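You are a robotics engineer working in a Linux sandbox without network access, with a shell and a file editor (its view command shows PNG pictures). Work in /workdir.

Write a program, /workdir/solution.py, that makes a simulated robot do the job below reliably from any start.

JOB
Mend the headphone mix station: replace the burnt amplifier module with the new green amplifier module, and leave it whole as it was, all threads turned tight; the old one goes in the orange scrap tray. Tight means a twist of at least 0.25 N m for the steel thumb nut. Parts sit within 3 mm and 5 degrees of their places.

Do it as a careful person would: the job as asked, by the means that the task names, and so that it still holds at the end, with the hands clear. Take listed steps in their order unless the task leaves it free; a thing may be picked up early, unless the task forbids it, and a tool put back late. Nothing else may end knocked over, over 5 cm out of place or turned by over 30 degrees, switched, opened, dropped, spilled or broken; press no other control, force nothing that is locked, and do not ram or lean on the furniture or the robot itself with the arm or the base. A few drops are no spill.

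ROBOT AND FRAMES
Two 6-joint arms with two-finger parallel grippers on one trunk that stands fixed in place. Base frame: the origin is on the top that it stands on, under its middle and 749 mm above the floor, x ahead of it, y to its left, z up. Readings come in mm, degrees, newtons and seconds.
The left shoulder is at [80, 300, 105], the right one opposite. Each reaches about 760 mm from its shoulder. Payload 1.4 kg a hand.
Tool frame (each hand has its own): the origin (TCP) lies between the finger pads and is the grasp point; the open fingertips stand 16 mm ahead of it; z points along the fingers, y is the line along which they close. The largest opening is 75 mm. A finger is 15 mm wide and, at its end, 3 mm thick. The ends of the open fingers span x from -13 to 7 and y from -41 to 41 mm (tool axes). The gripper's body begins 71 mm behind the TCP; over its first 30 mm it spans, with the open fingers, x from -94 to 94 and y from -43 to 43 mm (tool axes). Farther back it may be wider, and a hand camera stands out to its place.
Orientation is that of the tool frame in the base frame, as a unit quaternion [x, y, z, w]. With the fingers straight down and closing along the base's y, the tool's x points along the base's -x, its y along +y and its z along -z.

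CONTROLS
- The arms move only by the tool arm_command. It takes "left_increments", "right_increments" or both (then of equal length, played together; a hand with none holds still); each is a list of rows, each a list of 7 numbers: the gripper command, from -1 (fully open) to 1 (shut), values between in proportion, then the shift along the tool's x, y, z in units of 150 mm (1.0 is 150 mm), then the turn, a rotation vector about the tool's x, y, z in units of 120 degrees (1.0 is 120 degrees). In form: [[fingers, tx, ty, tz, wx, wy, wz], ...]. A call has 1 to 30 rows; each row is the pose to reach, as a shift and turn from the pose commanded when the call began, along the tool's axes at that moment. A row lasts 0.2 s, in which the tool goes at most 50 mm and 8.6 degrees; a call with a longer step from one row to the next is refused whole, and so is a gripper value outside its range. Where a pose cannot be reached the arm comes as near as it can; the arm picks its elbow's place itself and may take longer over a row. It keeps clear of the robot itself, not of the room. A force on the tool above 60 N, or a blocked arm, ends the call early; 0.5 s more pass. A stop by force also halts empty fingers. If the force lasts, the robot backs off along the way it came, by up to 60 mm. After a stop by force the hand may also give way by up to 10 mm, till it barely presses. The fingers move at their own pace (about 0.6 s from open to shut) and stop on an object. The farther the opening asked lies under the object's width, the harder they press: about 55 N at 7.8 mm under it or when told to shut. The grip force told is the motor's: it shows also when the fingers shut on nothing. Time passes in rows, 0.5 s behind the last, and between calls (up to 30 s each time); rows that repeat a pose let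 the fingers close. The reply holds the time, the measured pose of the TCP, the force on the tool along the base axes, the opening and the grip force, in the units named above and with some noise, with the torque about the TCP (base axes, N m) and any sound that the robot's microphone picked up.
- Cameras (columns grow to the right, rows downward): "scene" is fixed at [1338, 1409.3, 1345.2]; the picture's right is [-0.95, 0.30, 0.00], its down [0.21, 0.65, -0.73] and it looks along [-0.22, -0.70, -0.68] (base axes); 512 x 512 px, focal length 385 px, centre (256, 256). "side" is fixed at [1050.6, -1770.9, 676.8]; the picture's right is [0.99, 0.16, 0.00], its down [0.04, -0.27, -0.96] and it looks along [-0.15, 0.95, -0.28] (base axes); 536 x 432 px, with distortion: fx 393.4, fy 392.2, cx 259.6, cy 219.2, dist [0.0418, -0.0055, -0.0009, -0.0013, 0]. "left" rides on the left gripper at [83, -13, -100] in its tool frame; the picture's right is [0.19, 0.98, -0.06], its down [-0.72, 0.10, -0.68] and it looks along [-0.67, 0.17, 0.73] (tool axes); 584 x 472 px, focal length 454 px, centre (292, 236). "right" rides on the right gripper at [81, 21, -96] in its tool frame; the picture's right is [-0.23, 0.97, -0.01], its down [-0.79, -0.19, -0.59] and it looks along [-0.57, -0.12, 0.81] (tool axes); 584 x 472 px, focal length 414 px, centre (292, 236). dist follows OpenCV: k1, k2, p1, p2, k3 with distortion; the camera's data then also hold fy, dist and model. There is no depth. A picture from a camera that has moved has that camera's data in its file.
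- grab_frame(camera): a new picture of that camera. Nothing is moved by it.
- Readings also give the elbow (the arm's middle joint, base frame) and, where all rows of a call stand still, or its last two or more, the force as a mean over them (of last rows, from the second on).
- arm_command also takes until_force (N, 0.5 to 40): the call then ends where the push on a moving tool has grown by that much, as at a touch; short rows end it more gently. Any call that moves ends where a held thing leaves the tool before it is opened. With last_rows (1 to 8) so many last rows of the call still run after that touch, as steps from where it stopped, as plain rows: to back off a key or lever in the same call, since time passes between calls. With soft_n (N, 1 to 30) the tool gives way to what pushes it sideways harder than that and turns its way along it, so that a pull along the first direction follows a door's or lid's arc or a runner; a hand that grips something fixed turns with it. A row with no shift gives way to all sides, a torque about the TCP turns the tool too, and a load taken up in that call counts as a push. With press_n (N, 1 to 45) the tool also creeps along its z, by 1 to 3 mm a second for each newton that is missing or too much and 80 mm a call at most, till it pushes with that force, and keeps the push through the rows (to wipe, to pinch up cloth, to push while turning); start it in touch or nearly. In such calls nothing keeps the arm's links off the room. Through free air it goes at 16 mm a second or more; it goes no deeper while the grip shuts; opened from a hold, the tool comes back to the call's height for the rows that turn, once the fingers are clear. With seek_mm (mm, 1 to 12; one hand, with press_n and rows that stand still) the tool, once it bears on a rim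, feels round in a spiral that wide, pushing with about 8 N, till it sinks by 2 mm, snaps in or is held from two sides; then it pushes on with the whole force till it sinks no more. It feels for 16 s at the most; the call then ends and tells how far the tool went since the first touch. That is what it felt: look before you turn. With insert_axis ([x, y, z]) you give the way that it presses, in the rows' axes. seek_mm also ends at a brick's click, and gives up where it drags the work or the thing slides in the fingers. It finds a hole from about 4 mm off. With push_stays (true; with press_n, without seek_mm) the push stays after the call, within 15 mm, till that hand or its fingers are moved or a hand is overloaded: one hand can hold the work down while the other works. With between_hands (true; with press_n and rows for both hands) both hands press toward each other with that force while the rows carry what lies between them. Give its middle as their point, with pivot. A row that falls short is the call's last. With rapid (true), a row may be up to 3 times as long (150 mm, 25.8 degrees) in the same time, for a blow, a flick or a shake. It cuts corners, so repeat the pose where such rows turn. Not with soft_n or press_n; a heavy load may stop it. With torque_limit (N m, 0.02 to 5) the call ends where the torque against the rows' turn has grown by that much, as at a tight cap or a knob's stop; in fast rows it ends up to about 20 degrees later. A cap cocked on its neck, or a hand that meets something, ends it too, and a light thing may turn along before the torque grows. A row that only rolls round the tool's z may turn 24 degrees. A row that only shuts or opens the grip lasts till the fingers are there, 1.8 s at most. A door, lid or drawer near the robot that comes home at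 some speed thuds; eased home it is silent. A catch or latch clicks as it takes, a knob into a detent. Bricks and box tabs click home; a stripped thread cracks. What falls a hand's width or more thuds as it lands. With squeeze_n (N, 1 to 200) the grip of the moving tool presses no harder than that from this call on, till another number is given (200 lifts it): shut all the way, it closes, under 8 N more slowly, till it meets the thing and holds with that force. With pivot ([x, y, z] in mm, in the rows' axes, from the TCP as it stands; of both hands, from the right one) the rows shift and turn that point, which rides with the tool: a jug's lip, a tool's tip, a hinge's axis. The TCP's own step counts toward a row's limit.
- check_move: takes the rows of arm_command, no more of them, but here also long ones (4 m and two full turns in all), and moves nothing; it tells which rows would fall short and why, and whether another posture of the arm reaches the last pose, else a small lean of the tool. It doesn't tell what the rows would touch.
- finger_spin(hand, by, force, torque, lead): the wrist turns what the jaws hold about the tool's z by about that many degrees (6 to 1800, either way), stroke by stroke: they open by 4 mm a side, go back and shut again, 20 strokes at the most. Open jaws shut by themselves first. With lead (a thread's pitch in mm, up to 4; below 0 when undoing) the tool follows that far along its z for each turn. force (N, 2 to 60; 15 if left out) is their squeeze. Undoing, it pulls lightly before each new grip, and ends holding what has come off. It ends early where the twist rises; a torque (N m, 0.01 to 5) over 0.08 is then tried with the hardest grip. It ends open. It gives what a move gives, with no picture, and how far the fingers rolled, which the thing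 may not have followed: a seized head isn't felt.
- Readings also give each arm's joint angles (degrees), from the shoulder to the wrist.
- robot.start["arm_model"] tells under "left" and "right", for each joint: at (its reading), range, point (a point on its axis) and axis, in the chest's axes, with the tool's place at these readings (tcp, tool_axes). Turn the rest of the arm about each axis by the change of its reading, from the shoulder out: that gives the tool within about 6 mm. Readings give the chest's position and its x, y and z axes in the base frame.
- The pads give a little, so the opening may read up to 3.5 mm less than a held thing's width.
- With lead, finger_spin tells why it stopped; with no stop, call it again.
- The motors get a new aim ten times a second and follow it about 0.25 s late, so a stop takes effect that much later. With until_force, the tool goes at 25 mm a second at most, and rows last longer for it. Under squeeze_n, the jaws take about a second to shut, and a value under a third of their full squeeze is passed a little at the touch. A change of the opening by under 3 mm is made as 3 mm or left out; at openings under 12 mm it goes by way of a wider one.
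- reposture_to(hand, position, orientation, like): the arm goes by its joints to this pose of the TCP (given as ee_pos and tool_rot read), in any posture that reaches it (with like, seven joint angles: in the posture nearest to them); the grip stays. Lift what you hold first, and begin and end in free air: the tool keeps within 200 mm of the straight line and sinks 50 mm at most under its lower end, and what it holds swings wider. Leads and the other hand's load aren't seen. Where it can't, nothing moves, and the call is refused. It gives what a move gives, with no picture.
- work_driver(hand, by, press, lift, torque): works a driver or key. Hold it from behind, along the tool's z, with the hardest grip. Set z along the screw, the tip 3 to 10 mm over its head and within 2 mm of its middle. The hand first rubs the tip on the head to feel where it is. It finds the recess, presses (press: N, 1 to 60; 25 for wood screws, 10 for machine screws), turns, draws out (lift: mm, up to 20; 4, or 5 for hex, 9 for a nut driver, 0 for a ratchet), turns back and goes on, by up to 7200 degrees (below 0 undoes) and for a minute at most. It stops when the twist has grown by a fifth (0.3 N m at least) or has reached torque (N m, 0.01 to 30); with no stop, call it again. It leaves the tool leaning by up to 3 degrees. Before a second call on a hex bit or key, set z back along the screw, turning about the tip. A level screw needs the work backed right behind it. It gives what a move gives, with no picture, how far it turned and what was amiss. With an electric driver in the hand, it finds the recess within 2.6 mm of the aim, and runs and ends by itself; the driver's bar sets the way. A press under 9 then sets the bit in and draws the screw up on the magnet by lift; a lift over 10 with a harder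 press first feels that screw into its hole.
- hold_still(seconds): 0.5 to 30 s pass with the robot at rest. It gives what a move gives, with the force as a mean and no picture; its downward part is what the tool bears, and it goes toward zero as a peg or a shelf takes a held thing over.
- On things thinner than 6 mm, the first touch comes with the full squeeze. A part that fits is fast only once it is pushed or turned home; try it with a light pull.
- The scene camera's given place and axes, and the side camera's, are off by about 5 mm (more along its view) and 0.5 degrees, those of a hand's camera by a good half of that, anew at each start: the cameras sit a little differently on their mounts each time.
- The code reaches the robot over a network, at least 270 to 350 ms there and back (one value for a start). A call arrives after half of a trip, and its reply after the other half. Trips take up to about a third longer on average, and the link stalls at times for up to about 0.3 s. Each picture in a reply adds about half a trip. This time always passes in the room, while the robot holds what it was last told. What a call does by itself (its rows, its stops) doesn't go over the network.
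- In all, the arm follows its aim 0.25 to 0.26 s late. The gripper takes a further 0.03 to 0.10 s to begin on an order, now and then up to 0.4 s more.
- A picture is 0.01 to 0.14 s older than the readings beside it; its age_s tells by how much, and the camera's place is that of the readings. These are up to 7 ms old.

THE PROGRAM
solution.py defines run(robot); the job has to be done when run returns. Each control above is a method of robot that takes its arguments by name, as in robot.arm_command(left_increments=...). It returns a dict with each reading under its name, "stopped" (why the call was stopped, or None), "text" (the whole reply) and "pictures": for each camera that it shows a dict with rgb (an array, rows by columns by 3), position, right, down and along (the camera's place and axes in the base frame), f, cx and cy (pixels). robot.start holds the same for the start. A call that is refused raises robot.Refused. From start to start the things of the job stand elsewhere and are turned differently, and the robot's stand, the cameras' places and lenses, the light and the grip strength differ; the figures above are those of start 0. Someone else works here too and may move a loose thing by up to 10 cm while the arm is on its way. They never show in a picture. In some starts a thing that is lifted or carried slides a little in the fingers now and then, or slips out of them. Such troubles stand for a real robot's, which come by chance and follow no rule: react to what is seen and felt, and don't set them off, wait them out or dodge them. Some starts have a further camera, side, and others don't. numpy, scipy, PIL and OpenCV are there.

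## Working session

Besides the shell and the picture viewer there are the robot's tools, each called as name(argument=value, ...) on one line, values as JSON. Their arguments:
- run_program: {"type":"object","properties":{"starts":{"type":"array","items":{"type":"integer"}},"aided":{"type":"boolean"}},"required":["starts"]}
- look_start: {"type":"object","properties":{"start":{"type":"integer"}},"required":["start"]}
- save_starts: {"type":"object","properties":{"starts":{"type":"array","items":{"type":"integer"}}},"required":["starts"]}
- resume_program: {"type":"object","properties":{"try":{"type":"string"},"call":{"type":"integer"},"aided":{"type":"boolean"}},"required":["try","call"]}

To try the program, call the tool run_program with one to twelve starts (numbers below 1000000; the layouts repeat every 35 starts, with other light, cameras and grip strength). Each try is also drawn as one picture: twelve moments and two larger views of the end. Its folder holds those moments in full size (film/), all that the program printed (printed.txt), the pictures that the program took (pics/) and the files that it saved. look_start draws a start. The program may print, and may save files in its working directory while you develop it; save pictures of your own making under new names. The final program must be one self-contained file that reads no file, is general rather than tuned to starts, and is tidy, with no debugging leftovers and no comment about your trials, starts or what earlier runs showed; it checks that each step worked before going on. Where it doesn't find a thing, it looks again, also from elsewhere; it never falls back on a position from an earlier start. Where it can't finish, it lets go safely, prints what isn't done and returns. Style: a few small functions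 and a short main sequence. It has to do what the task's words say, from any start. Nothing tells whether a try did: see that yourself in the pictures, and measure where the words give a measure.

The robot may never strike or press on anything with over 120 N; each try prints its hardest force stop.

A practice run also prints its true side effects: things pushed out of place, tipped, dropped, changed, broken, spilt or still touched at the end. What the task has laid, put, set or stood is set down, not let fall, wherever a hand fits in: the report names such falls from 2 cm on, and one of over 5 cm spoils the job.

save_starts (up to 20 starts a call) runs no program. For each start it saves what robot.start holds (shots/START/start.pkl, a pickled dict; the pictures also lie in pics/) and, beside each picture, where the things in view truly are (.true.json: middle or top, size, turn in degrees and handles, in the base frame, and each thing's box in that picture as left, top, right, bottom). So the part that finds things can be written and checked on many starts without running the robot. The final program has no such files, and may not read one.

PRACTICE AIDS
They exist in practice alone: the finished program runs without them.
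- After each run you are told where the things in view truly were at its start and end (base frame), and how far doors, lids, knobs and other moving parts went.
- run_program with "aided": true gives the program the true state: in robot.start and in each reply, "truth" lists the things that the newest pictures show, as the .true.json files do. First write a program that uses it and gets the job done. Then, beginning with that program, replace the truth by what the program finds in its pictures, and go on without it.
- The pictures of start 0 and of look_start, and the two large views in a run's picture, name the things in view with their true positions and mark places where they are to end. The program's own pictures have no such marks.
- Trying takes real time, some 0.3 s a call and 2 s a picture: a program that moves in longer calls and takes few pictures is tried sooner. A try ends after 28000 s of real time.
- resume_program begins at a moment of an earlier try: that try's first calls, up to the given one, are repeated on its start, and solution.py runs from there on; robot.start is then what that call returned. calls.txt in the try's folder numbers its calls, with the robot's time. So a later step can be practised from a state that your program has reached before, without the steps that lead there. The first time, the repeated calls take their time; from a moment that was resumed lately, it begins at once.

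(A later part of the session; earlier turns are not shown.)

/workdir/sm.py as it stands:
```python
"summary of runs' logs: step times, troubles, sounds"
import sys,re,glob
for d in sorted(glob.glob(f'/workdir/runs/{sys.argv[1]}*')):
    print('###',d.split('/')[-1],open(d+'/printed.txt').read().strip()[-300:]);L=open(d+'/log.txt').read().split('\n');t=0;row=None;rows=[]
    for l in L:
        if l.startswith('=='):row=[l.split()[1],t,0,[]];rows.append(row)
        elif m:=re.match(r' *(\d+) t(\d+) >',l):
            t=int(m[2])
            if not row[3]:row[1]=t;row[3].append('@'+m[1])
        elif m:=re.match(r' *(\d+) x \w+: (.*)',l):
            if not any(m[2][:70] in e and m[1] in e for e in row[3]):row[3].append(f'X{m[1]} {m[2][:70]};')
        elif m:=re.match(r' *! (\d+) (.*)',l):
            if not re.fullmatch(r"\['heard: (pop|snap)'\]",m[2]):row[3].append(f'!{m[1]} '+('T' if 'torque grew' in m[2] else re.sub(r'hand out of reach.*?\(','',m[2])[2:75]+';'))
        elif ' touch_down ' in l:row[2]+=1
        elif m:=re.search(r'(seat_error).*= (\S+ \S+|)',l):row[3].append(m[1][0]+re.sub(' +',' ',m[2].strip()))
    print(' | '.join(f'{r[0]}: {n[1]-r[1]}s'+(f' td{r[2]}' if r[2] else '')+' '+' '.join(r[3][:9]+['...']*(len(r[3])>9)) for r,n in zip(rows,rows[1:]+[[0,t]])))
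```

run_program(starts=[78,45,46,47,50,51])

```text
start 78: the program ran to its end; ended at 1876 s after 1166 calls; force stops 0; side effects: none; picture: runs/053_start78/film.png
truly, at the start (base frame, mm): mix station case middle [289.0, -7.0, 23.0], turned 113.0 degrees; mix station faceplate middle [289.0, -7.0, 46.0], turned 113.0 degrees; green amplifier module middle [433.0, 220.0, 15.0], turned 58.0 degrees; steel thumb nut middle [291.0, -99.0, 45.0], turned 113.0 degrees; steel thumb nut middle [224.0, 59.0, 45.0], turned 113.0 degrees; red level knob middle [351.0, -72.0, 50.0], turned 113.0 degrees; yellow level knob middle [335.0, -33.0, 50.0], turned 113.0 degrees; green level knob middle [318.0, 6.0, 50.0], turned 113.0 degrees; blue level knob middle [302.0, 44.0, 50.0], turned 113.0 degrees; white level knob middle [286.0, 83.0, 50.0], turned 113.0 degrees; orange scrap tray top [274.0, 225.0, 7.0], turned 12.0 degrees; grey spares board middle [327.0, 235.0, 2.0], turned 86.0 degrees; orange scrap tray middle [274.0, 225.0, 14.0], turned 12.0 degrees; white fan box inner wall middle [372.0, 270.0, -171.0], turned to 0.0 degrees (shut 90.0, open 0.0); pink polishing cloth middle [191.0, -579.0, 13.0], its own corners [[207.0, -690.0, -4.0], [185.0, -597.0, -5.0], [98.0, -526.0, -5.0], [287.0, -558.0, -5.0]], 32% lying open; blue album cassette middle [343.0, -275.0, -269.0], turned -176.0 degrees
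truly, at the end (base frame, mm): mix station case middle [289.0, -7.0, 23.0], turned 113.0 degrees; mix station faceplate middle [289.0, -8.0, 46.0], turned 114.0 degrees; green amplifier module middle [267.0, -17.0, 20.0], turned 115.0 degrees; steel thumb nut middle [292.0, -100.0, 45.0], turned 129.0 degrees; steel thumb nut middle [224.0, 58.0, 45.0], turned -121.0 degrees; red level knob middle [352.0, -71.0, 50.0], turned 114.0 degrees; yellow level knob middle [335.0, -33.0, 50.0], turned 112.0 degrees; green level knob middle [318.0, 6.0, 50.0], turned 114.0 degrees; blue level knob middle [302.0, 44.0, 50.0], turned 114.0 degrees; white level knob middle [285.0, 83.0, 50.0], turned 114.0 degrees; burnt amplifier module middle [276.0, 227.0, 19.0], turned 163.0 degrees; orange scrap tray top [275.0, 226.0, 7.0], turned 12.0 degrees; orange scrap tray middle [275.0, 226.0, 14.0], turned 12.0 degrees; grey spares board middle [327.0, 235.0, 2.0], turned 86.0 degrees; pink polishing cloth middle [191.0, -579.0, 13.0], its own corners [[207.0, -690.0, -4.0], [185.0, -597.0, -5.0], [98.0, -526.0, -5.0], [287.0, -558.0, -5.0]], 32% lying open; yellow kids t-shirt middle [52.0, 537.0, 26.0], its own corners (two of the hem, then the upper outer ends) [[131.0, 546.0, -4.0], [59.0, 533.0, -4.0], [-3.0, 632.0, -5.0], [111.0, 463.0, -5.0]], the middle of its top edge [-33.0, 554.0, -1.0], 20% lying open
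truly, parts that move: white fan box inner wall turns from 90 (shut) to 0 (open) degrees: 0 at the start, 0 to 0 on the way, 0 at the end

start 45: the program ran to its end; ended at 1961 s after 1087 calls; force stops 0; side effects: none; picture: runs/053_start45/film.png
truly, at the start (base frame, mm): mix station case middle [222.0, -127.0, 23.0], turned -61.0 degrees; mix station faceplate middle [222.0, -127.0, 45.0], turned -61.0 degrees; green amplifier module middle [140.0, -596.0, 15.0], turned -54.0 degrees; steel thumb nut middle [211.0, -35.0, 44.0], turned -61.0 degrees; steel thumb nut middle [293.0, -186.0, 44.0], turned -61.0 degrees; red level knob middle [154.0, -68.0, 49.0], turned -61.0 degrees; yellow level knob middle [174.0, -105.0, 49.0], turned -61.0 degrees; green level knob middle [194.0, -142.0, 49.0], turned -61.0 degrees; blue level knob middle [214.0, -179.0, 49.0], turned -61.0 degrees; white level knob middle [234.0, -216.0, 49.0], turned -61.0 degrees; orange scrap tray top [219.0, -557.0, 7.0], turned 93.0 degrees; pink polishing cloth middle [273.0, 338.0, 12.0], its own corners [[250.0, 448.0, -5.0], [278.0, 357.0, -5.0], [368.0, 291.0, -5.0], [177.0, 312.0, -5.0]], 32% lying open; care kit leaflet middle [617.0, 261.0, 228.0], turned -83.0 degrees; mix station leaflet middle [674.0, -177.0, 228.0], turned -82.0 degrees; orange scrap tray middle [219.0, -557.0, 14.0], turned 93.0 degrees; grey spares board middle [169.0, -543.0, 2.0], turned -88.0 degrees
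truly, at the end (base frame, mm): mix station case middle [222.0, -126.0, 23.0], turned -62.0 degrees; mix station faceplate middle [223.0, -126.0, 45.0], turned -63.0 degrees; green amplifier module middle [244.0, -115.0, 19.0], turned -62.0 degrees; steel thumb nut middle [213.0, -34.0, 44.0], turned 2.0 degrees; steel thumb nut middle [292.0, -187.0, 44.0], turned -52.0 degrees; red level knob middle [155.0, -67.0, 49.0], turned -64.0 degrees; yellow level knob middle [174.0, -104.0, 49.0], turned -61.0 degrees; green level knob middle [194.0, -141.0, 49.0], turned -63.0 degrees; blue level knob middle [213.0, -178.0, 49.0], turned -63.0 degrees; white level knob middle [233.0, -215.0, 49.0], turned -63.0 degrees; burnt amplifier module middle [217.0, -557.0, 19.0], turned 92.0 degrees; orange scrap tray top [219.0, -557.0, 7.0], turned 93.0 degrees; pink polishing cloth middle [273.0, 338.0, 12.0], its own corners [[250.0, 448.0, -5.0], [278.0, 357.0, -5.0], [368.0, 291.0, -5.0], [177.0, 312.0, -5.0]], 32% lying open; orange scrap tray middle [219.0, -557.0, 14.0], turned 93.0 degrees; grey spares board middle [169.0, -543.0, 2.0], turned -88.0 degrees; care kit leaflet middle [617.0, 261.0, 228.0], turned -83.0 degrees
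  return _methods._mean(a, axis=axis, dtype=dtype,
  ret = ret.dtype.type(ret / rcount)
  ret = um.true_divide(

start 46: the program ran to its end; ended at 1847 s after 1042 calls; force stops 0; side effects: none; picture: runs/053_start46/film.png
truly, at the start (base frame, mm): mix station case middle [301.0, -166.0, 22.0], turned -136.0 degrees; mix station faceplate middle [301.0, -166.0, 45.0], turned -136.0 degrees; green amplifier module middle [107.0, -545.0, 14.0], turned -74.0 degrees; steel thumb nut middle [386.0, -131.0, 44.0], turned -136.0 degrees; steel thumb nut middle [262.0, -250.0, 44.0], turned -136.0 degrees; red level knob middle [339.0, -85.0, 49.0], turned -136.0 degrees; yellow level knob middle [309.0, -114.0, 49.0], turned -136.0 degrees; green level knob middle [278.0, -143.0, 49.0], turned -136.0 degrees; blue level knob middle [248.0, -172.0, 49.0], turned -136.0 degrees; white level knob middle [218.0, -201.0, 49.0], turned -136.0 degrees; orange scrap tray top [175.0, -571.0, 6.0], turned 90.0 degrees; pink polishing cloth middle [288.0, 274.0, 11.0], its own corners [[276.0, 385.0, -6.0], [294.0, 292.0, -6.0], [378.0, 217.0, -6.0], [190.0, 258.0, -6.0]], 32% lying open; mix station leaflet middle [629.0, -288.0, 228.0], turned -89.0 degrees; care kit leaflet middle [622.0, 162.0, 228.0], turned -89.0 degrees; orange scrap tray middle [175.0, -571.0, 13.0], turned 90.0 degrees; grey spares board middle [125.0, -571.0, 1.0], turned -90.0 degrees
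truly, at the end (base frame, mm): mix station case middle [302.0, -166.0, 22.0], turned -136.0 degrees; mix station faceplate middle [303.0, -166.0, 45.0], turned -136.0 degrees; green amplifier module middle [319.0, -183.0, 18.0], turned -136.0 degrees; steel thumb nut middle [387.0, -130.0, 44.0], turned 3.0 degrees; steel thumb nut middle [264.0, -250.0, 44.0], turned 48.0 degrees; red level knob middle [340.0, -84.0, 49.0], turned -136.0 degrees; yellow level knob middle [310.0, -114.0, 49.0], turned -135.0 degrees; green level knob middle [280.0, -143.0, 49.0], turned -135.0 degrees; blue level knob middle [250.0, -172.0, 49.0], turned -136.0 degrees; white level knob middle [220.0, -202.0, 49.0], turned -135.0 degrees; burnt amplifier module middle [174.0, -572.0, 18.0], turned -89.0 degrees; orange scrap tray top [175.0, -571.0, 6.0], turned 90.0 degrees; pink polishing cloth middle [288.0, 274.0, 11.0], its own corners [[276.0, 385.0, -6.0], [294.0, 292.0, -6.0], [378.0, 217.0, -6.0], [190.0, 258.0, -6.0]], 32% lying open; orange scrap tray middle [175.0, -571.0, 13.0], turned 90.0 degrees; grey spares board middle [125.0, -571.0, 1.0], turned -90.0 degrees; mix station leaflet middle [629.0, -288.0, 228.0], turned -89.0 degrees

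start 47: the program ran to its end; ended at 1256 s after 712 calls; force stops 0; side effects: none; picture: runs/053_start47/film.png
truly, at the start (base frame, mm): mix station case middle [353.0, 22.0, 25.0], turned 75.0 degrees; mix station faceplate middle [353.0, 22.0, 47.0], turned 75.0 degrees; green amplifier module middle [458.0, 238.0, 11.0], turned -167.0 degrees; steel thumb nut middle [297.0, -52.0, 46.0], turned 75.0 degrees; steel thumb nut middle [343.0, 114.0, 46.0], turned 75.0 degrees; red level knob middle [362.0, -68.0, 51.0], turned 75.0 degrees; yellow level knob middle [373.0, -27.0, 51.0], turned 75.0 degrees; green level knob middle [384.0, 13.0, 51.0], turned 75.0 degrees; blue level knob middle [395.0, 54.0, 51.0], turned 75.0 degrees; white level knob middle [406.0, 94.0, 51.0], turned 75.0 degrees; orange scrap tray top [277.0, 242.0, 9.0], turned 82.0 degrees; grey spares board middle [323.0, 243.0, 4.0], turned 82.0 degrees; orange scrap tray middle [277.0, 242.0, 16.0], turned 82.0 degrees; blue album cassette middle [298.0, -295.0, -267.0], turned -180.0 degrees; blue album cassette middle [298.0, -251.0, -267.0], turned 179.0 degrees; blue album cassette middle [297.0, -339.0, -267.0], turned 178.0 degrees
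truly, at the end (base frame, mm): mix station case middle [352.0, 22.0, 25.0], turned 75.0 degrees; mix station faceplate middle [334.0, -261.0, 7.0], turned 27.0 degrees; green amplifier module middle [458.0, 238.0, 11.0], turned -167.0 degrees; steel thumb nut middle [297.0, -129.0, 3.0], turned 16.0 degrees; steel thumb nut middle [258.0, 114.0, 3.0], turned 41.0 degrees; red level knob middle [235.0, 54.0, 7.0], turned 103.0 degrees; yellow level knob middle [180.0, 110.0, 7.0], turned 129.0 degrees; green level knob middle [237.0, -126.0, 7.0], turned 42.0 degrees; blue level knob middle [186.0, -80.0, 7.0], turned 24.0 degrees; white level knob middle [190.0, 11.0, 7.0], turned 37.0 degrees; burnt amplifier module middle [278.0, 242.0, 21.0], turned -98.0 degrees; orange scrap tray top [278.0, 243.0, 9.0], turned 82.0 degrees; orange scrap tray middle [278.0, 243.0, 16.0], turned 82.0 degrees; grey spares board middle [323.0, 243.0, 4.0], turned 82.0 degrees; pink polishing cloth middle [125.0, -587.0, 14.0], its own corners [[133.0, -699.0, -3.0], [118.0, -605.0, -3.0], [36.0, -528.0, -3.0], [223.0, -574.0, -3.0]], 32% lying open
FAILED 10 plug in the new module no hand can take the new module

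start 50: the program ran to its end; ended at 1990 s after 1169 calls; force stops 0; side effects: none; picture: runs/053_start50/film.png
truly, at the start (base frame, mm): mix station case middle [218.0, -105.0, 23.0], turned 54.0 degrees; mix station faceplate middle [218.0, -105.0, 45.0], turned 54.0 degrees; green amplifier module middle [462.0, 218.0, 15.0], turned 140.0 degrees; steel thumb nut middle [140.0, -155.0, 44.0], turned 54.0 degrees; steel thumb nut middle [241.0, -16.0, 44.0], turned 54.0 degrees; red level knob middle [195.0, -192.0, 49.0], turned 54.0 degrees; yellow level knob middle [219.0, -158.0, 49.0], turned 54.0 degrees; green level knob middle [244.0, -124.0, 49.0], turned 54.0 degrees; blue level knob middle [269.0, -90.0, 49.0], turned 54.0 degrees; white level knob middle [294.0, -56.0, 49.0], turned 54.0 degrees; grey spares board middle [366.0, 278.0, 2.0], turned 85.0 degrees; orange scrap tray middle [324.0, 285.0, 14.0], turned 178.0 degrees; pink polishing cloth middle [121.0, -551.0, 12.0], its own corners [[124.0, -663.0, -5.0], [113.0, -569.0, -5.0], [35.0, -487.0, -5.0], [219.0, -543.0, -5.0]], 32% lying open; yellow kids t-shirt middle [123.0, 573.0, 26.0], its own corners (two of the hem, then the upper outer ends) [[202.0, 572.0, -5.0], [129.0, 568.0, -5.0], [80.0, 674.0, -5.0], [172.0, 492.0, -5.0]], the middle of its top edge [41.0, 600.0, -1.0], 20% lying open
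truly, at the end (base frame, mm): mix station case middle [214.0, -94.0, 23.0], turned 52.0 degrees; mix station faceplate middle [214.0, -93.0, 45.0], turned 52.0 degrees; steel thumb nut middle [134.0, -141.0, 44.0], turned 109.0 degrees; steel thumb nut middle [239.0, -5.0, 44.0], turned 142.0 degrees; red level knob middle [187.0, -180.0, 49.0], turned 53.0 degrees; yellow level knob middle [213.0, -147.0, 49.0], turned 52.0 degrees; green level knob middle [239.0, -114.0, 49.0], turned 53.0 degrees; blue level knob middle [265.0, -81.0, 49.0], turned 52.0 degrees; white level knob middle [290.0, -47.0, 49.0], turned 53.0 degrees; burnt amplifier module middle [323.0, 287.0, 19.0], turned 179.0 degrees; orange scrap tray middle [324.0, 285.0, 14.0], turned 178.0 degrees; grey spares board middle [366.0, 278.0, 2.0], turned 85.0 degrees; pink polishing cloth middle [121.0, -551.0, 12.0], its own corners [[124.0, -663.0, -5.0], [113.0, -569.0, -5.0], [35.0, -487.0, -5.0], [219.0, -543.0, -5.0]], 32% lying open; yellow kids t-shirt middle [123.0, 573.0, 26.0], its own corners (two of the hem, then the upper outer ends) [[202.0, 572.0, -5.0], [129.0, 568.0, -5.0], [80.0, 674.0, -5.0], [172.0, 492.0, -5.0]], the middle of its top edge [41.0, 600.0, -1.0], 20% lying open; box leaflet middle [-182.0, 481.0, 228.0], turned 78.0 degrees

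start 51: the program ran to its end; ended at 1975 s after 1111 calls; force stops 0; side effects: none; picture: runs/053_start51/film.png
truly, at the start (base frame, mm): mix station case middle [373.0, 98.0, 23.0], turned 97.0 degrees; mix station faceplate middle [373.0, 98.0, 45.0], turned 97.0 degrees; green amplifier module middle [421.0, 309.0, 15.0], turned 63.0 degrees; steel thumb nut middle [350.0, 8.0, 44.0], turned 97.0 degrees; steel thumb nut middle [329.0, 179.0, 44.0], turned 97.0 degrees; red level knob middle [415.0, 18.0, 49.0], turned 97.0 degrees; yellow level knob middle [410.0, 60.0, 49.0], turned 97.0 degrees; green level knob middle [405.0, 102.0, 49.0], turned 97.0 degrees; blue level knob middle [400.0, 143.0, 49.0], turned 97.0 degrees; white level knob middle [395.0, 185.0, 49.0], turned 97.0 degrees; orange scrap tray top [285.0, 385.0, 7.0], turned 95.0 degrees; grey spares board middle [332.0, 368.0, 2.0], turned 90.0 degrees; orange scrap tray middle [285.0, 385.0, 14.0], turned 95.0 degrees; pink polishing cloth middle [158.0, -505.0, 12.0], its own corners [[171.0, -616.0, -5.0], [152.0, -523.0, -5.0], [67.0, -450.0, -5.0], [255.0, -488.0, -5.0]], 32% lying open; blue album cassette middle [307.0, -307.0, -269.0], turned 177.0 degrees; blue album cassette middle [309.0, -263.0, -269.0], turned 179.0 degrees
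truly, at the end (base frame, mm): mix station case middle [375.0, 96.0, 23.0], turned 96.0 degrees; mix station faceplate middle [376.0, 96.0, 45.0], turned 96.0 degrees; green amplifier module middle [352.0, 94.0, 19.0], turned 96.0 degrees; steel thumb nut middle [351.0, 7.0, 44.0], turned 138.0 degrees; steel thumb nut middle [333.0, 178.0, 44.0], turned 162.0 degrees; red level knob middle [416.0, 16.0, 49.0], turned 96.0 degrees; yellow level knob middle [412.0, 58.0, 49.0], turned 94.0 degrees; green level knob middle [407.0, 100.0, 49.0], turned 94.0 degrees; blue level knob middle [403.0, 142.0, 49.0], turned 96.0 degrees; white level knob middle [399.0, 183.0, 49.0], turned 94.0 degrees; orange scrap tray top [285.0, 385.0, 7.0], turned 95.0 degrees; orange scrap tray middle [285.0, 385.0, 14.0], turned 95.0 degrees; grey spares board middle [332.0, 368.0, 2.0], turned 90.0 degrees; pink polishing cloth middle [158.0, -505.0, 12.0], its own corners [[171.0, -616.0, -5.0], [152.0, -523.0, -5.0], [67.0, -450.0, -5.0], [255.0, -488.0, -5.0]], 32% lying open; yellow kids t-shirt middle [53.0, 614.0, 26.0], its own corners (two of the hem, then the upper outer ends) [[132.0, 621.0, -5.0], [60.0, 610.0, -5.0], [1.0, 711.0, -5.0], [110.0, 539.0, -5.0]], the middle of its top edge [-31.0, 634.0, -1.0], 20% lying open; care kit leaflet middle [-197.0, -400.0, 229.0], turned 95.0 degrees
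```

```bash
cd /workdir; python sm.py 053
```

```text
### 053_start45 ods.py:144: RuntimeWarning: invalid value encountered in divide
  ret = ret.dtype.type(ret / rcount)
numpy/_core/_methods.py:136: RuntimeWarning: invalid value encountered in divide
  ret = um.true_divide(
0: 211s @0 | 1: 73s @91 | 2: 74s @133 | 3: 66s @178 | 4: 62s @219 | 5: 66s @259 | 6: 201s @301 | 7: 207s @397 | 8: 42s @501 | 9: 179s @529 X582 the burnt module is not where it was; | 10: 50s td1 @635 s1.06 0.66 | 11: 53s td1 @675 | 12: 213s td1 @719 !800 T s0.49 -8.10 | 13: 234s td1 @808 !908 T s-1.03 -3.39 | 14: 55s td1 @916 s-0.15 -1.44 | 15: 48s td1 @956 s1.00 1.02 | 16: 42s td1 @995 s0.34 -0.48 | 17: 42s td1 @1027 s-0.58 -0.27 | 18: 34s td1 @1056 s-0.58 -0.46
### 053_start46 
0: 196s @0 | 1: 66s @90 | 2: 58s @132 | 3: 66s @172 | 4: 65s @216 | 5: 67s @258 | 6: 193s @302 | 7: 250s @398 X429 the right thumb nut is not where it was; | 8: 32s @524 | 9: 64s @550 | 10: 63s td1 @593 s-0.18 -0.92 | 11: 53s td1 @639 | 12: 243s td1 @677 !776 T s-0.51 -10.11 | 13: 224s td1 @784 !874 T s-1.73 10.24 | 14: 50s td1 @882 s-1.14 0.12 | 15: 39s td1 @921 s-0.78 -0.05 | 16: 34s td1 @952 s-0.62 0.14 | 17: 36s td1 @979 s-0.41 -0.25 | 18: 39s td1 @1006 s-0.54 0.45
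### 053_start47 FAILED 10 plug in the new module no hand can take the new module
0: 232s @0 | 1: 74s @108 | 2: 59s @157 | 3: 67s @197 | 4: 58s @242 | 5: 66s @281 | 6: 213s @326 | 7: 198s @436 | 8: 43s @539 | 9: 84s @571 | 10: 158s @620 X620 no hand can take the new module; X637 no hand can take the new module; X649 no hand can take the new module; X661 no hand can take the new module; X680 no hand can take the new module; X692 no hand can take the new module; X706 no hand can take the new module;
### 053_start50 
0: 242s @0 | 1: 71s @113 | 2: 63s @159 | 3: 58s @201 | 4: 63s @242 | 5: 66s @286 | 6: 232s @331 | 7: 205s @461 | 8: 40s @562 | 9: 113s @591 | 10: 64s td1 @665 s0.40 0.70 | 11: 55s td1 @716 | 12: 232s td1 @757 !860 T s0.08 9.90 | 13: 211s td1 @868 !962 T s0.66 -0.47 | 14: 45s td1 @970 s-0.54 0.16 | 15: 62s td1 @1003 s-1.30 -0.65 | 16: 44s td1 @1047 s-1.90 0.25 | 17: 53s td1 @1082 s-0.69 0.40 | 18: 41s td1 @1125 s-2.04 0.58
### 053_start51 
0: 249s @0 | 1: 76s @111 | 2: 66s @156 | 3: 57s @197 | 4: 58s @235 | 5: 59s @273 | 6: 213s @312 | 7: 195s @413 | 8: 39s @510 | 9: 74s @536 | 10: 57s td1 @583 s0.89 -0.68 | 11: 61s td1 @628 | 12: 253s td1 @669 !780 T s0.29 -1.92 | 13: 214s td1 @788 !878 T s-1.17 -6.51 | 14: 58s td1 @886 s-0.33 0.02 | 15: 58s td1 @926 s0.03 -1.12 | 16: 63s td1 @970 s0.31 -1.38 | 17: 69s td1 @1023 s0.12 0.41 | 18: 45s td1 @1074 s0.02 -1.36
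### 053_start78 
0: 229s @0 | 1: 67s @107 | 2: 63s @147 | 3: 57s @189 | 4: 59s @231 | 5: 58s @274 | 6: 179s @318 | 7: 192s @411 | 8: 41s @510 | 9: 89s @538 | 10: 142s td7 @594 s0.92 0.94 | 11: 66s td1 @726 | 12: 198s td1 @784 !875 T s-0.73 0.84 | 13: 193s td1 @883 !970 T s0.91 4.36 | 14: 43s td1 @978 s-1.14 0.56 | 15: 41s td1 @1010 s0.55 -1.11 | 16: 60s td1 @1041 s0.18 0.13 | 17: 51s td1 @1087 s-0.56 0.26 | 18: 37s td1 @1127 s-0.30 -0.06
```

```bash
cd /workdir && cat src/c_parts.py src/h_planning.py
```

```text
# ------------------------------------------------------------------ the parts
# The station's frame lies in the middle of the faceplate's top, x along the knobs, y towards the meter.

PLATE_TOP = 43  # over the table
BLACK, GREY, WHITE, CREAM = (30, 30, 30), (150, 140, 145), (235, 225, 225), (240, 200, 140)
KNOB_COLOURS = {"red": (200, 30, 40), "yellow": (235, 185, 30), "green": (30, 140, 60),
                "blue": (25, 70, 170), "white": WHITE}
SHAFTS = [np.array([x, -32., 0]) for x in range(-84, 85, 42)]
STUDS = [np.array([x, 34., 0]) for x in (-86, 86)]
BOARD = -30.3  # the circuit board's top


def finger_edges(width):
    def model(eye):
        edges = []
        for s in (-1, 1):
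            tip, knee, root, back, heel, front = (np.array([x, s * (width / 2 + y), z]) for x, y, z in (
                (6.6, 2.94, 14.4), (6.73, 7.53, -12.55), (7.2, 25, -55.3), (-6.7, 0, 14.4), (-40, 1.1, -30), (6.6, 0, 14.4)))
            edges += [line(tip + .08 * (knee - tip), knee + .1 * (tip - knee), (0, s, 0), n=12),
                      line(knee + .08 * (root - knee), root + .2 * (knee - root), (0, s, 0), n=14),
                      line(front + (0, .8 * s, .3), front + (0, 2 * s, .3), (0, 0, 1), n=2)]
            if s * eye[1] < width / 2 - 4:
                edges += [line(back + .1 * (heel - back), heel, (0, -s, 0), n=16),
                          line(front + .15 * (back - front), back + .2 * (front - back), (0, -s, 0), n=5)]
        return np.vstack(edges)
    return model


def finger_hulls(width):
    """Convex pieces of the fingers and their slide, in the tool's frame."""
    cuts = [(15.5, -7, 3), (-12.5, -26, 7.6), (-56, -50, 26), (-90, -50, 27)]
    hulls = [[(x, s * (width / 2 + y), z) for z, back, thick in pair for x in (7, back) for y in (0, thick)]
             for s in (-1, 1) for pair in zip(cuts, cuts[1:])]
    return hulls + [list(itertools.product((7, -60), (-70, 70), (-62, -100)))]


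class Part:
    """A thing with an edge model, whose frame lies in the middle of its underside.

    solids: its boxes.  patch: middle and radius of a patch of its colour.  lies: the tilts at which it can rest.
    spins: turns that change only its markings.  pinch, width, yaws, pitches: where and how it is grasped.
    entry: how high over its seat it first touches.  slant: how far from a resting tilt it may be seen.
    lean: how far the hand may lean while it mounts the part.  hover: how far the hand rises to be clear.
    play: how far off its seat it may be and still go in.
    """

    lies, spins, slant, weight, lean, hover, play = [SAME], [0], 1, 0, 36, 38, .8
    yaws, pitches = range(0, 360, 15), (0, -12, 12, -25, 25, -45, 45, -90, 90, -135, 135)

    def __init__(self, name, colour, home=SAME, seated=True):
        self.name, self.colour, self.home, self.seated = name, colour, home, seated
        self.T, self.astray = None, not seated  # where it lies loose, and whether that needs a fresh look
        self.rise, self.clicked = 0, False  # how high over its seat it is mounted, and whether it was heard to snap in

    @property
    def opening(self):
        return self.width + 15

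    @property
    def corners(self):
        return np.vstack([grid(*zip(*solid)).T for solid in self.solids])

    def marks(self, eye):
        """The edges that tell best how the part is turned."""
        return self.edges(eye)

    def grasp(self, yaw, pitch):
        """The tool's pose in the part's frame; takes arrays as well."""
        rise = np.interp(np.abs(pitch), (0, 45, 135), (0, 4.5, -1.5))
        return shift(*self.pinch) @ level(0, 0, rise, yaw) @ turn(1, pitch) @ shift(*PAD) @ DOWN

    def grasps(self):
        return self.grasp(*grid(self.yaws, self.pitches))


class Knob(Part):
    solids, patch = [((-10.5, -10.5, 0), (10.5, 10.5, 22))], ((0, 0, 11), 12)
    lies, spins = [SAME, turn(0, 93), turn(0, 180)], range(0, 360, 15)
    pinch, width, entry = (0, 0, 10.5), 20.6, 14.4
    PROFILE = [(12.35, 0), (12.35, 2), (10.4, 3.5), (10.4, 21.1), (9.5, 22)]
    CREASES = np.vstack([circle((0, 0, z), radius, side * contrast(WHITE, GREY), 32)  # beside the chamfers, which catch the light
                         for radius, z, side in ((12.35, 2.5, 1), (10.4, 4, -1), (10.4, 21.1, 1))])

    @property
    def pointer(self):
        """The width and contrast of the line on the knob."""
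        width, paint = (2.2, BLACK) if self.colour[1] > 150 else (2.6, WHITE)
        return width, contrast(paint, self.colour)

    def marks(self, eye):
        return stripe((0, 1, 22.5), (0, 9.5, 22.5), *self.pointer, 16)

    def edges(self, eye):
        (width, paint), hue = self.pointer, contrast(self.colour, GREY) * (.6, 1, 1)
        edges = [turned(eye, self.PROFILE, ANY if self.colour == WHITE else hue / norm(hue))]
        if self.colour == WHITE and norm(eye) < 190:
            edges.append(self.CREASES[self.CREASES[:, 3:6] @ eye > 11 + norm(eye[:2]) / 2])
        if eye[2] > 35:
            edges += [stripe((0, .5, 22.5), (0, 10, 22.5), width, paint, 6), line((-.6, 0, 22.5), (.6, 0, 22.5), (0, -1, 0), paint, 2)]
        if eye[1] > 10 + abs(eye[0]) / 2:
            edges += [line((s * width / 2, 10.65, 6), (s * width / 2, 10.65, 20), (s, 0, 0), paint, 7) for s in (-1, 1)]
        return unhidden(np.vstack(edges), eye, [(0, 0, 10.3, 0, 21), (0, 0, 12, 0, 2)])


class Nut(Part):
    solids, patch = [((-12, -12, 0), (12, 12, 15))], ((0, 0, 10), 13)
    lies = [SAME, turn(0, 48), turn(0, 90), turn(0, 180)]
    pinch, width, entry, lean, hover = (0, 0, 9.5), 24.5, 6, 18, 24
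    PROFILE = [(7.4, 0), (7.4, 5), (11.95, 5), (12.8, 5.9), (12.8, 13.9), (11.95, 14.9)]

    def edges(self, eye):
        edges = [turned(eye, self.PROFILE), circle((0, 0, 14.9 * (eye[2] > 7)), 3.2, contrast(BLACK, GREY), 10),
                 facing(circle((0, 0, 14.9), 11.95, n=32) if eye[2] > 7 else circle((0, 0, 0), 7.4), eye)]
        return unhidden(np.vstack(edges), eye, [(0, 0, 12.3, 5.5, 14.4), (0, 0, 7.2, .3, 6)])


class Module(Part):
    solids, patch = [((-15, -15, 6), (15, 15, 24)), ((-10, -3, 0), (10, 3, 6))], ((0, 0, 15), 17)
    lies = [SAME, turn(0, 21), turn(0, 40), turn(0, 90), turn(0, 180)]
    spins = yaws = (0, 90, 180, 270)
    pinch, width, entry, slant, play = (0, 0, 16.5), 30, 5, 10, .45
    LETTERS = [(-9.7, 2.2, -7.6, 8.3), (-4.9, 2.2, -7, 8.3), (-2.65, 2.2, -2.65, 8.3), (2.7, 2.2, 2.7, 8.3),
               (5.4, 2.2, 5.4, 8.3), (-1.7, 7.7, -.3, 2.9), (1.7, 7.7, .3, 2.9), (6, 8.1, 9, 8.1),
               (-8, -8.4, -4.7, -8.4), (-.9, -8.7, -.9, -3.5), (3.3, -3.5, 5, -8.3), (7.3, -3.5, 5.6, -8.3)]

    def __init__(self, name, colour, burnt):
        super().__init__(name, colour, shift(0, 24, -30), seated=burnt)
        if burnt:
            self.lean, self.spins = 170, [0]
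        ink = contrast((210, 210, 170), colour)
        self.letters = np.vstack([stripe((x0, y0, 24), (x1, y1, 24), 1.22, ink, 2)
                                  for x0, y0, x1, y1 in self.LETTERS[:2 if burnt else None]])

    def edges(self, eye):
        edges = [self.letters] * int(eye[2] > 24 + .15 * norm(eye)) + [rectangle((0, 0, 0), 20, 6, step=1.5)] * int(eye[2] < 0)
        for T in turn(2, self.yaws):
            x, y, z = apply(T.T, eye)
            for a, b, out, next_face_seen in (((14.7, -13, 23.7), (14.7, 13, 23.7), (1, 0, 1), z > 24),
                                              ((14.7, -13, 6), (14.7, 13, 6), (1, 0, -1), z < 6),
                                              ((14.7, 14.7, 8), (14.7, 14.7, 22.5), (1, 1, 0), y > 15)):
                if x > 15 or next_face_seen:
                    edges.append(line(*apply(T, (a, b, out)), n=4 if x > 15 and next_face_seen else 8))
        return np.vstack(edges)


class Tray(Part):
    solids = [((-45, y, 0), (45, y + 4, 22)) for y in (-45, 41)] + [((x, -45, 0), (x + 4, 45, 22)) for x in (-45, 41)]
    patch, slant, floor = ((0, 0, 11), 45), 4, 4

    def edges(self, eye):
        outside = contrast(self.colour, GREY)
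        return np.vstack([facing(rectangle((0, 0, 22), 90, 90, outside), eye, -1), facing(rectangle((0, 0, 22), 90, 90), eye),
                          facing(rectangle((0, 0, 0), 90, 90, outside), eye), rectangle((0, 0, 22), 82, 82, step=7)])


class Plate(Part):
    """The faceplate; its frame is the station's."""

    solids, patch = [((-110, -65, -3), (110, 65, 0)), ((-29.9, 11.1, 0), (29.9, 40.9, 19.5))], (SHAFTS[3] + (0, 0, 4), 17)
    pinch, width, yaws, pitches = (0, 26, 8), 30, (0, 180), (0, -12, 12, -25, 25)
    entry, slant, weight, play, hover = 18.4, 4, 4.8, 1.5, 44

    def __init__(self):
        super().__init__("faceplate", (70, 100, 165))
        edges = [rectangle((0, 0, 0), 219.3, 129.5, step=5.5),
                 rectangle((0, 26, 20), 52.3, 22.3, contrast(CREAM, (60, 50, 50)), 4),
                 rectangle((0, 26, 0), 60, 30, contrast(BLACK, GREY), 4.5)]
        for colour, at in zip(KNOB_COLOURS.values(), SHAFTS):
            edges += [circle(at, 17, contrast(colour, GREY), 32), circle(at, 14, contrast(GREY, colour), 20),
                      circle(at + (0, 21.5, 0), 1.75, contrast(BLACK, GREY), 6)]
        self.print, self.fittings = np.vstack(edges), []

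    def edges(self, eye):
        edges, cylinders = [self.print], []
        for part in self.fittings:
            at = part.home[:3, 3]
            if part.seated and isinstance(part, Knob):
                edges += [flanks(eye, at, 10.5, 5, 18), facing(circle(at + (0, 0, 21.3), 10.3), eye, -1)]
                cylinders += [(*at[:2], 9, 0, 21), (*at[:2], 11.5, 0, 4)]
            elif part.seated:
                cylinders.append((*at[:2], 12.5, 6, 18))
        return unhidden(np.vstack(edges), eye, cylinders, self.solids[1:])


class Case(Part):
    """The open case: rim, tracks, resistors, potentiometers and studs.  Its frame is the station's."""

    WALLS = [((-110, y, -43), (110, y + 3, -4)) for y in (-65, 62)] + [((x, -65, -43), (x + 3, 65, -4)) for x in (-110, 107)]
    PINS = [(at - 3, at + (3, 3, top)) for places, top in ((SHAFTS, 15.4), (STUDS, 7)) for at in places]
    solids = WALLS + PINS + [((-110, -65, -43), (110, 65, BOARD)), ((-16, 8, BOARD), (16, 40, -24))]
    solids += [(at - (8, 8, 30), at + (8, 8, -6)) for at in SHAFTS + STUDS]
    patch, slant = ((0, 0, -20), 60), 4

    def __init__(self):
        super().__init__("case", (30, 85, 40))
        track, resistor = (contrast(colour, self.colour) for colour in ((90, 170, 100), (170, 150, 110)))
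        edges = [rectangle((0, 0, -3), 219, 129.3, step=6), rectangle((0, 0, -3), 213.8, 123.8, step=9)]
        for s in (-1, 1):
            edges += [stripe((s * 14, -1.05, BOARD), (s * 83, -1.05, BOARD), 1.47, track, 12),
                      stripe((s * 8, -3.46, BOARD), (s * 38, -3.46, BOARD), 1.47, track, 4)]
            edges += [rectangle((s * x, y, -27.8), 8.5, 2.6, resistor) for x in (45, 60) for y in (51.85, 44.9, -5.8)]
        for x, y, _ in SHAFTS:
            edges += [stripe((x, -22, BOARD), (x, -8 if abs(x) == 42 else -2, BOARD), 1.47, track, 5), circle((x, y, -7.94), 8.7, n=16)]
        self.inside = np.vstack(edges)

    def edges(self, eye):
        edges = [self.inside] + [facing(circle(at + (0, 0, 6.9), 2.1, n=10), eye, -1) for at in STUDS]
        cylinders = [(*at[:2], 6, -30, -3) for at in STUDS]
        for at in SHAFTS:
            edges += [facing(circle(at + (0, 0, 15.4), 2.2, n=10), eye, -1), flanks(eye, at, 3.4, -6, 0, n=2)]
            cylinders += [(*at[:2], 8.8, -30, -8.8), (*at[:2], 3, -8, 13)]
        return unhidden(np.vstack(edges), eye, cylinders, self.WALLS + [((-17, 7, -30), (17, 41, -6))])


# ------------------------------------------------------------------ planning

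WEIGHT, HOLD, PULL = 13, 26, 28  # of the station, the push that holds it down, and the hardest pull
TIGHT = .5  # N m, with a margin for the wrist's friction
FINGERTIPS = (0, 0, TIP)
DIRECT = 200  # the merit of a grasp that need not be changed on the way
PLACES = np.random.default_rng(0).uniform((0, -660, 0), (520, 660, 360), (9000, 3)).T


def goals(bench, part):
    """The poses in which a loose part may end."""
    if part is bench.old:
        return bench.tray.T @ level(0, 0, Tray.floor, range(0, 360, 30))
    return bench.station @ part.home @ turn(2, range(0, 360, 30) if part in bench.nuts else [0])


def fitness(bench, arm, part, grasps, lenience=0):
    """How well the arm brings the part to its goal with each of these grasps; 0 if not at all."""
    ease = np.mean([bench.ease(arm, part, T, grasps, lenience).clip(0) for T in goals(bench, part)], 0)
    return ease * np.clip(1 - tilt_of(grasps @ DOWN) / (part.lean + lenience), 0, 1)


def pick_merits(bench, arm, part, T, fit):
    """Merits of the grasps on a part at T: over DIRECT for those that serve at its goal, 0 for those out of reach."""
    grasps = part.grasps()
    ease = bench.ease(arm, part, T, grasps).clip(0) * np.clip(1 - ((T @ grasps)[:, 2, 1] / .45) ** 2, 0, 1)
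    return (ease > 0) * (ease + np.where(fit > 0, DIRECT + 4 * np.minimum(ease, fit), 150 - tilt_of(grasps @ DOWN)))


def spots(bench, arm, part, grasp, lie):
    """Poses on the bare table in which the arm can set the part down, the best first."""
    taken = np.any([bench.footprint(other) for other in bench.standing() + [bench.case] if other is not part], 0)
    room = room_in(bench.bare & ~taken & ~(bench.reserved & (part is not bench.plate)))
    poses = level(*PLACES[:2], bench.table - apply(lie, part.corners)[:, 2].min(), PLACES[2]) @ lie
    points = grid(*[np.linspace(low, high, int((high - low) / 25) + 2) for low, high in zip(*part.solids[0])][:2], [0], [1])
    clear = on_chart(room, np.swapaxes(poses @ points, 1, 2)[..., :3]).min(1)
    inland = on_chart(room_in(bench.top | (CHART[..., 0] < 150)), poses[:, :3, 3])
    way = np.abs(arm.joints(poses @ grasp) - arm.joints(bench.where(part) @ grasp)) @ (.08, .05, .05, .05, .05, .03)
    merit = np.minimum(clear, 40) / 4 + np.minimum(inland, 160) / 12 - np.nan_to_num(way, nan=99)
    ease = np.zeros(len(poses))
    if (clear > 22).any():
        ease[clear > 22] = bench.ease(arm, part, poses[clear > 22], grasp, 2 * (arm.part is part))
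    return poses[ease > 0][np.argsort(-(merit + ease)[ease > 0])]


def plan_spot(bench, arm, part, grasp):
    """Where to set a part down, upright or else on its side, so that it is best taken up again; and the merit of that."""
    fits, best = {hand: fitness(bench, hand, part, part.grasps()) for hand in bench.arms}, (None, 0)
    for tilt in (0, 90, -90)[:len(part.lies)]:
        poses = spots(bench, arm, part, grasp, exp6(np.r_[ANY, tilt * grasp[:3, 1]]))
        for T in (poses[k * k] for k in range(30) if k * k < len(poses)):
            merit = max(pick_merits(bench, hand, part, T, fits[hand]).max() for hand in bench.arms)
            if merit > DIRECT + 3.5 * max(fit.max() for fit in fits.values()):
                return T, merit
            best = max(best, (T, merit), key=lambda option: option[1])
    return best


def plan_pick(bench, part):
    """The arm and grasp that bring a loose part to its goal, or else to a better spot on the way."""
    grasps = part.grasps()
    options = [(merit + bench.random.normal(0, 2 * bench.caution), merit, arm, grasp) for arm in bench.arms for merit, grasp
               in zip(pick_merits(bench, arm, part, part.T, fitness(bench, arm, part, grasps)), grasps) if merit]
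    for _, merit, arm, grasp in sorted(options, key=lambda option: -option[0])[:12]:
        if merit > DIRECT or plan_spot(bench, arm, part, grasp)[1] > merit:
            return arm, grasp
    part.astray = True
    raise Trouble(f"no hand can take the {part.name}")


def plan_lift(bench):
    """The arm and grasp that lift the faceplate, and where they lay it down."""
    plate, grasps = bench.plate, bench.plate.grasps()
    options = [(fit, arm, grasp) for arm in bench.arms for fit, grasp in zip(fitness(bench, arm, plate, grasps), grasps) if fit]
    for _, arm, grasp in sorted(options, key=lambda option: -option[0]):
        T, merit = plan_spot(bench, arm, plate, grasp)
        if merit > DIRECT:
            return arm, grasp, T
    raise Trouble("there is no room for the faceplate")


def plan_turning(bench, nut, arms, pitches):
    """The arm and pitch that turn a nut farthest in one stroke, the ends of that stroke, and the yaws at which it can come down."""
    options, yaws = [], np.arange(0, 720, 5)
    for arm, pitch, lenience in itertools.product(arms, pitches, (0, 2)):
        turning, rising = (bench.ease(arm, nut, bench.station @ nut.home, nut.grasp(yaws, pitch), lenience, rise)
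                           for rise in (14, nut.hover))
        for k in range(72):
            span = np.arange(k, k + np.argmin(np.r_[turning[k:k + 43] > 0, 0]))
            if len(span) > 6 and rising[span].max() > 0:
                merit = len(span) * (1 - abs(pitch) / 40) / (1 + lenience / 2) + turning[span].min() / 10 + bench.random.normal(0, bench.caution)
                entries = yaws[span[rising[span] > 0]]
                options.append((merit, arm, pitch, *yaws[span[[0, -1]]], bench.random.permutation(entries) if bench.caution else entries))
    if not options:
        raise Trouble(f"no hand can turn the {nut.name}")
    return max(options, key=lambda option: option[0])[1:]


def rate_holds(bench, arm, part, plans):
    """Merits, grasps and holding poses for plans: the grasp's stroke, yaw and pitch, then place and angles of the other hand.

    Each want is a measure, the least of it that will do, and how much of it is ample.
    """
    (span, yaw, pitch, x, y, swing, lean, roll), holder = plans.T, arm.other
    if part in bench.nuts:
        pitch, pull, spins = pitch / 2, 0, np.linspace(0, span, 3)
        wants = [(np.hypot(x - part.home[0, 3], y - part.home[1, 3]), 20, 130), (-np.abs(span - 65), -42, -3), (-np.abs(pitch), -24, 0)]
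    else:
        bearable = [(WEIGHT * edge + HOLD * (edge - s * at)) / (edge - s * part.home[k, 3])
                    for k, (edge, at) in enumerate(((105, x), (60, y))) for s in (-1, 1)]
        pull, spins, wants = PULL, [0], [(np.min(bearable, 0), 12, 24), (-np.abs(pitch), -110, 0)]
    grasps = part.grasp(yaw - wrap(yaw, part.yaws[1]), pitch)
    holds = level(x, y, TIP + BOARD * (not bench.plate.seated), swing) @ shift(z=-TIP) @ turn(1, -lean) @ level(0, 0, TIP, roll) @ DOWN
    holds[:, 2, 3] += 6.5 * np.abs(holds[:, 2, 0])
    working = [arm.joints(bench.where(part) @ level(0, 0, rise, spin) @ grasps) for spin in spins for rise in (0, part.hover)]
    holding = [holder.joints(shift(z=rise) @ bench.station @ holds) for rise in (6, 32)]
    bend = holder.bend(HOLD, holding[0], FINGERTIPS)
    working, holding = np.array(working + [working[0] + arm.bend(-pull, working[0], ANY, True)]), np.array(holding + [holding[0] + bend])
    real, commanded = ([sparse(*spheres(arm, working, part.width, true)), sparse(*spheres(holder, holding, 0, true))]
                       for true in (True, False))
    apart = [gap_to_spheres(a[i], a_radii, b[j], b_radii) - guard for ((a, a_radii), (b, b_radii)), guard, j in (
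        (real, 0, 0), (real, 0, 1), (commanded, 2 + bench.caution, 0), (commanded, 6 + bench.caution, 2)) for i in range(len(a) - (j < 2))]
    apart += [np.minimum(gap_to_itself(*balls) + 2, gap_to_boxes(*balls, boxes_at(SAME, TRUNK)) + 24).min(0) - bench.caution
              for balls in commanded]
    clear = np.min([bench.gap(holder, holding[0], 0), 100 - np.abs(x), 55 - np.abs(y)], 0)
    wants += [(np.min(apart, 0), 10, 32), (clear, 0, 5), (-np.abs(bend).max(1), -36, -15),
              (np.minimum(arm.slack(working).min(0), holder.slack(holding).min(0)), 1, 8),
              (bench.gap(arm, working[:-1:2], part.opening, part).min(0), -1, 3)]
    merit = 1 - sum(np.clip((ample - value) / (ample - least), 0, None) ** 2 for value, least, ample in wants)
    return np.nan_to_num(merit, nan=-1e9), grasps, holds


def plan_hold(bench, part):
    """The arm and grasp that pull or twist a part, where the other hand holds the station down, and the twist's stroke."""
    options, spread = [], np.array([70, 180, 30, 100, 55, 180, 45, 180])
    for arm in sorted(bench.arms, key=lambda arm: norm(SHOULDER[arm.side] - bench.where(part)[:3, 3])):
        plans = bench.random.uniform(-spread, spread, (1500, 8))
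        for step in np.geomspace(.3, .02, 14):
            best = plans[np.argsort(-rate_holds(bench, arm, part, plans)[0])[:40]]
            plans = np.vstack([best, bench.random.normal(np.tile(best, (9, 1)), step * spread)])
        options.append([arm] + [value[0] for value in rate_holds(bench, arm, part, plans[:1])] + [plans[0, 0]])
        if options[-1][1] > .96:
            break
    arm, merit, *plan = max(options, key=lambda option: option[1])
    if merit < -.5:
        raise Trouble(f"there is no room for both hands at the {part.name}")
    return arm, *plan
```

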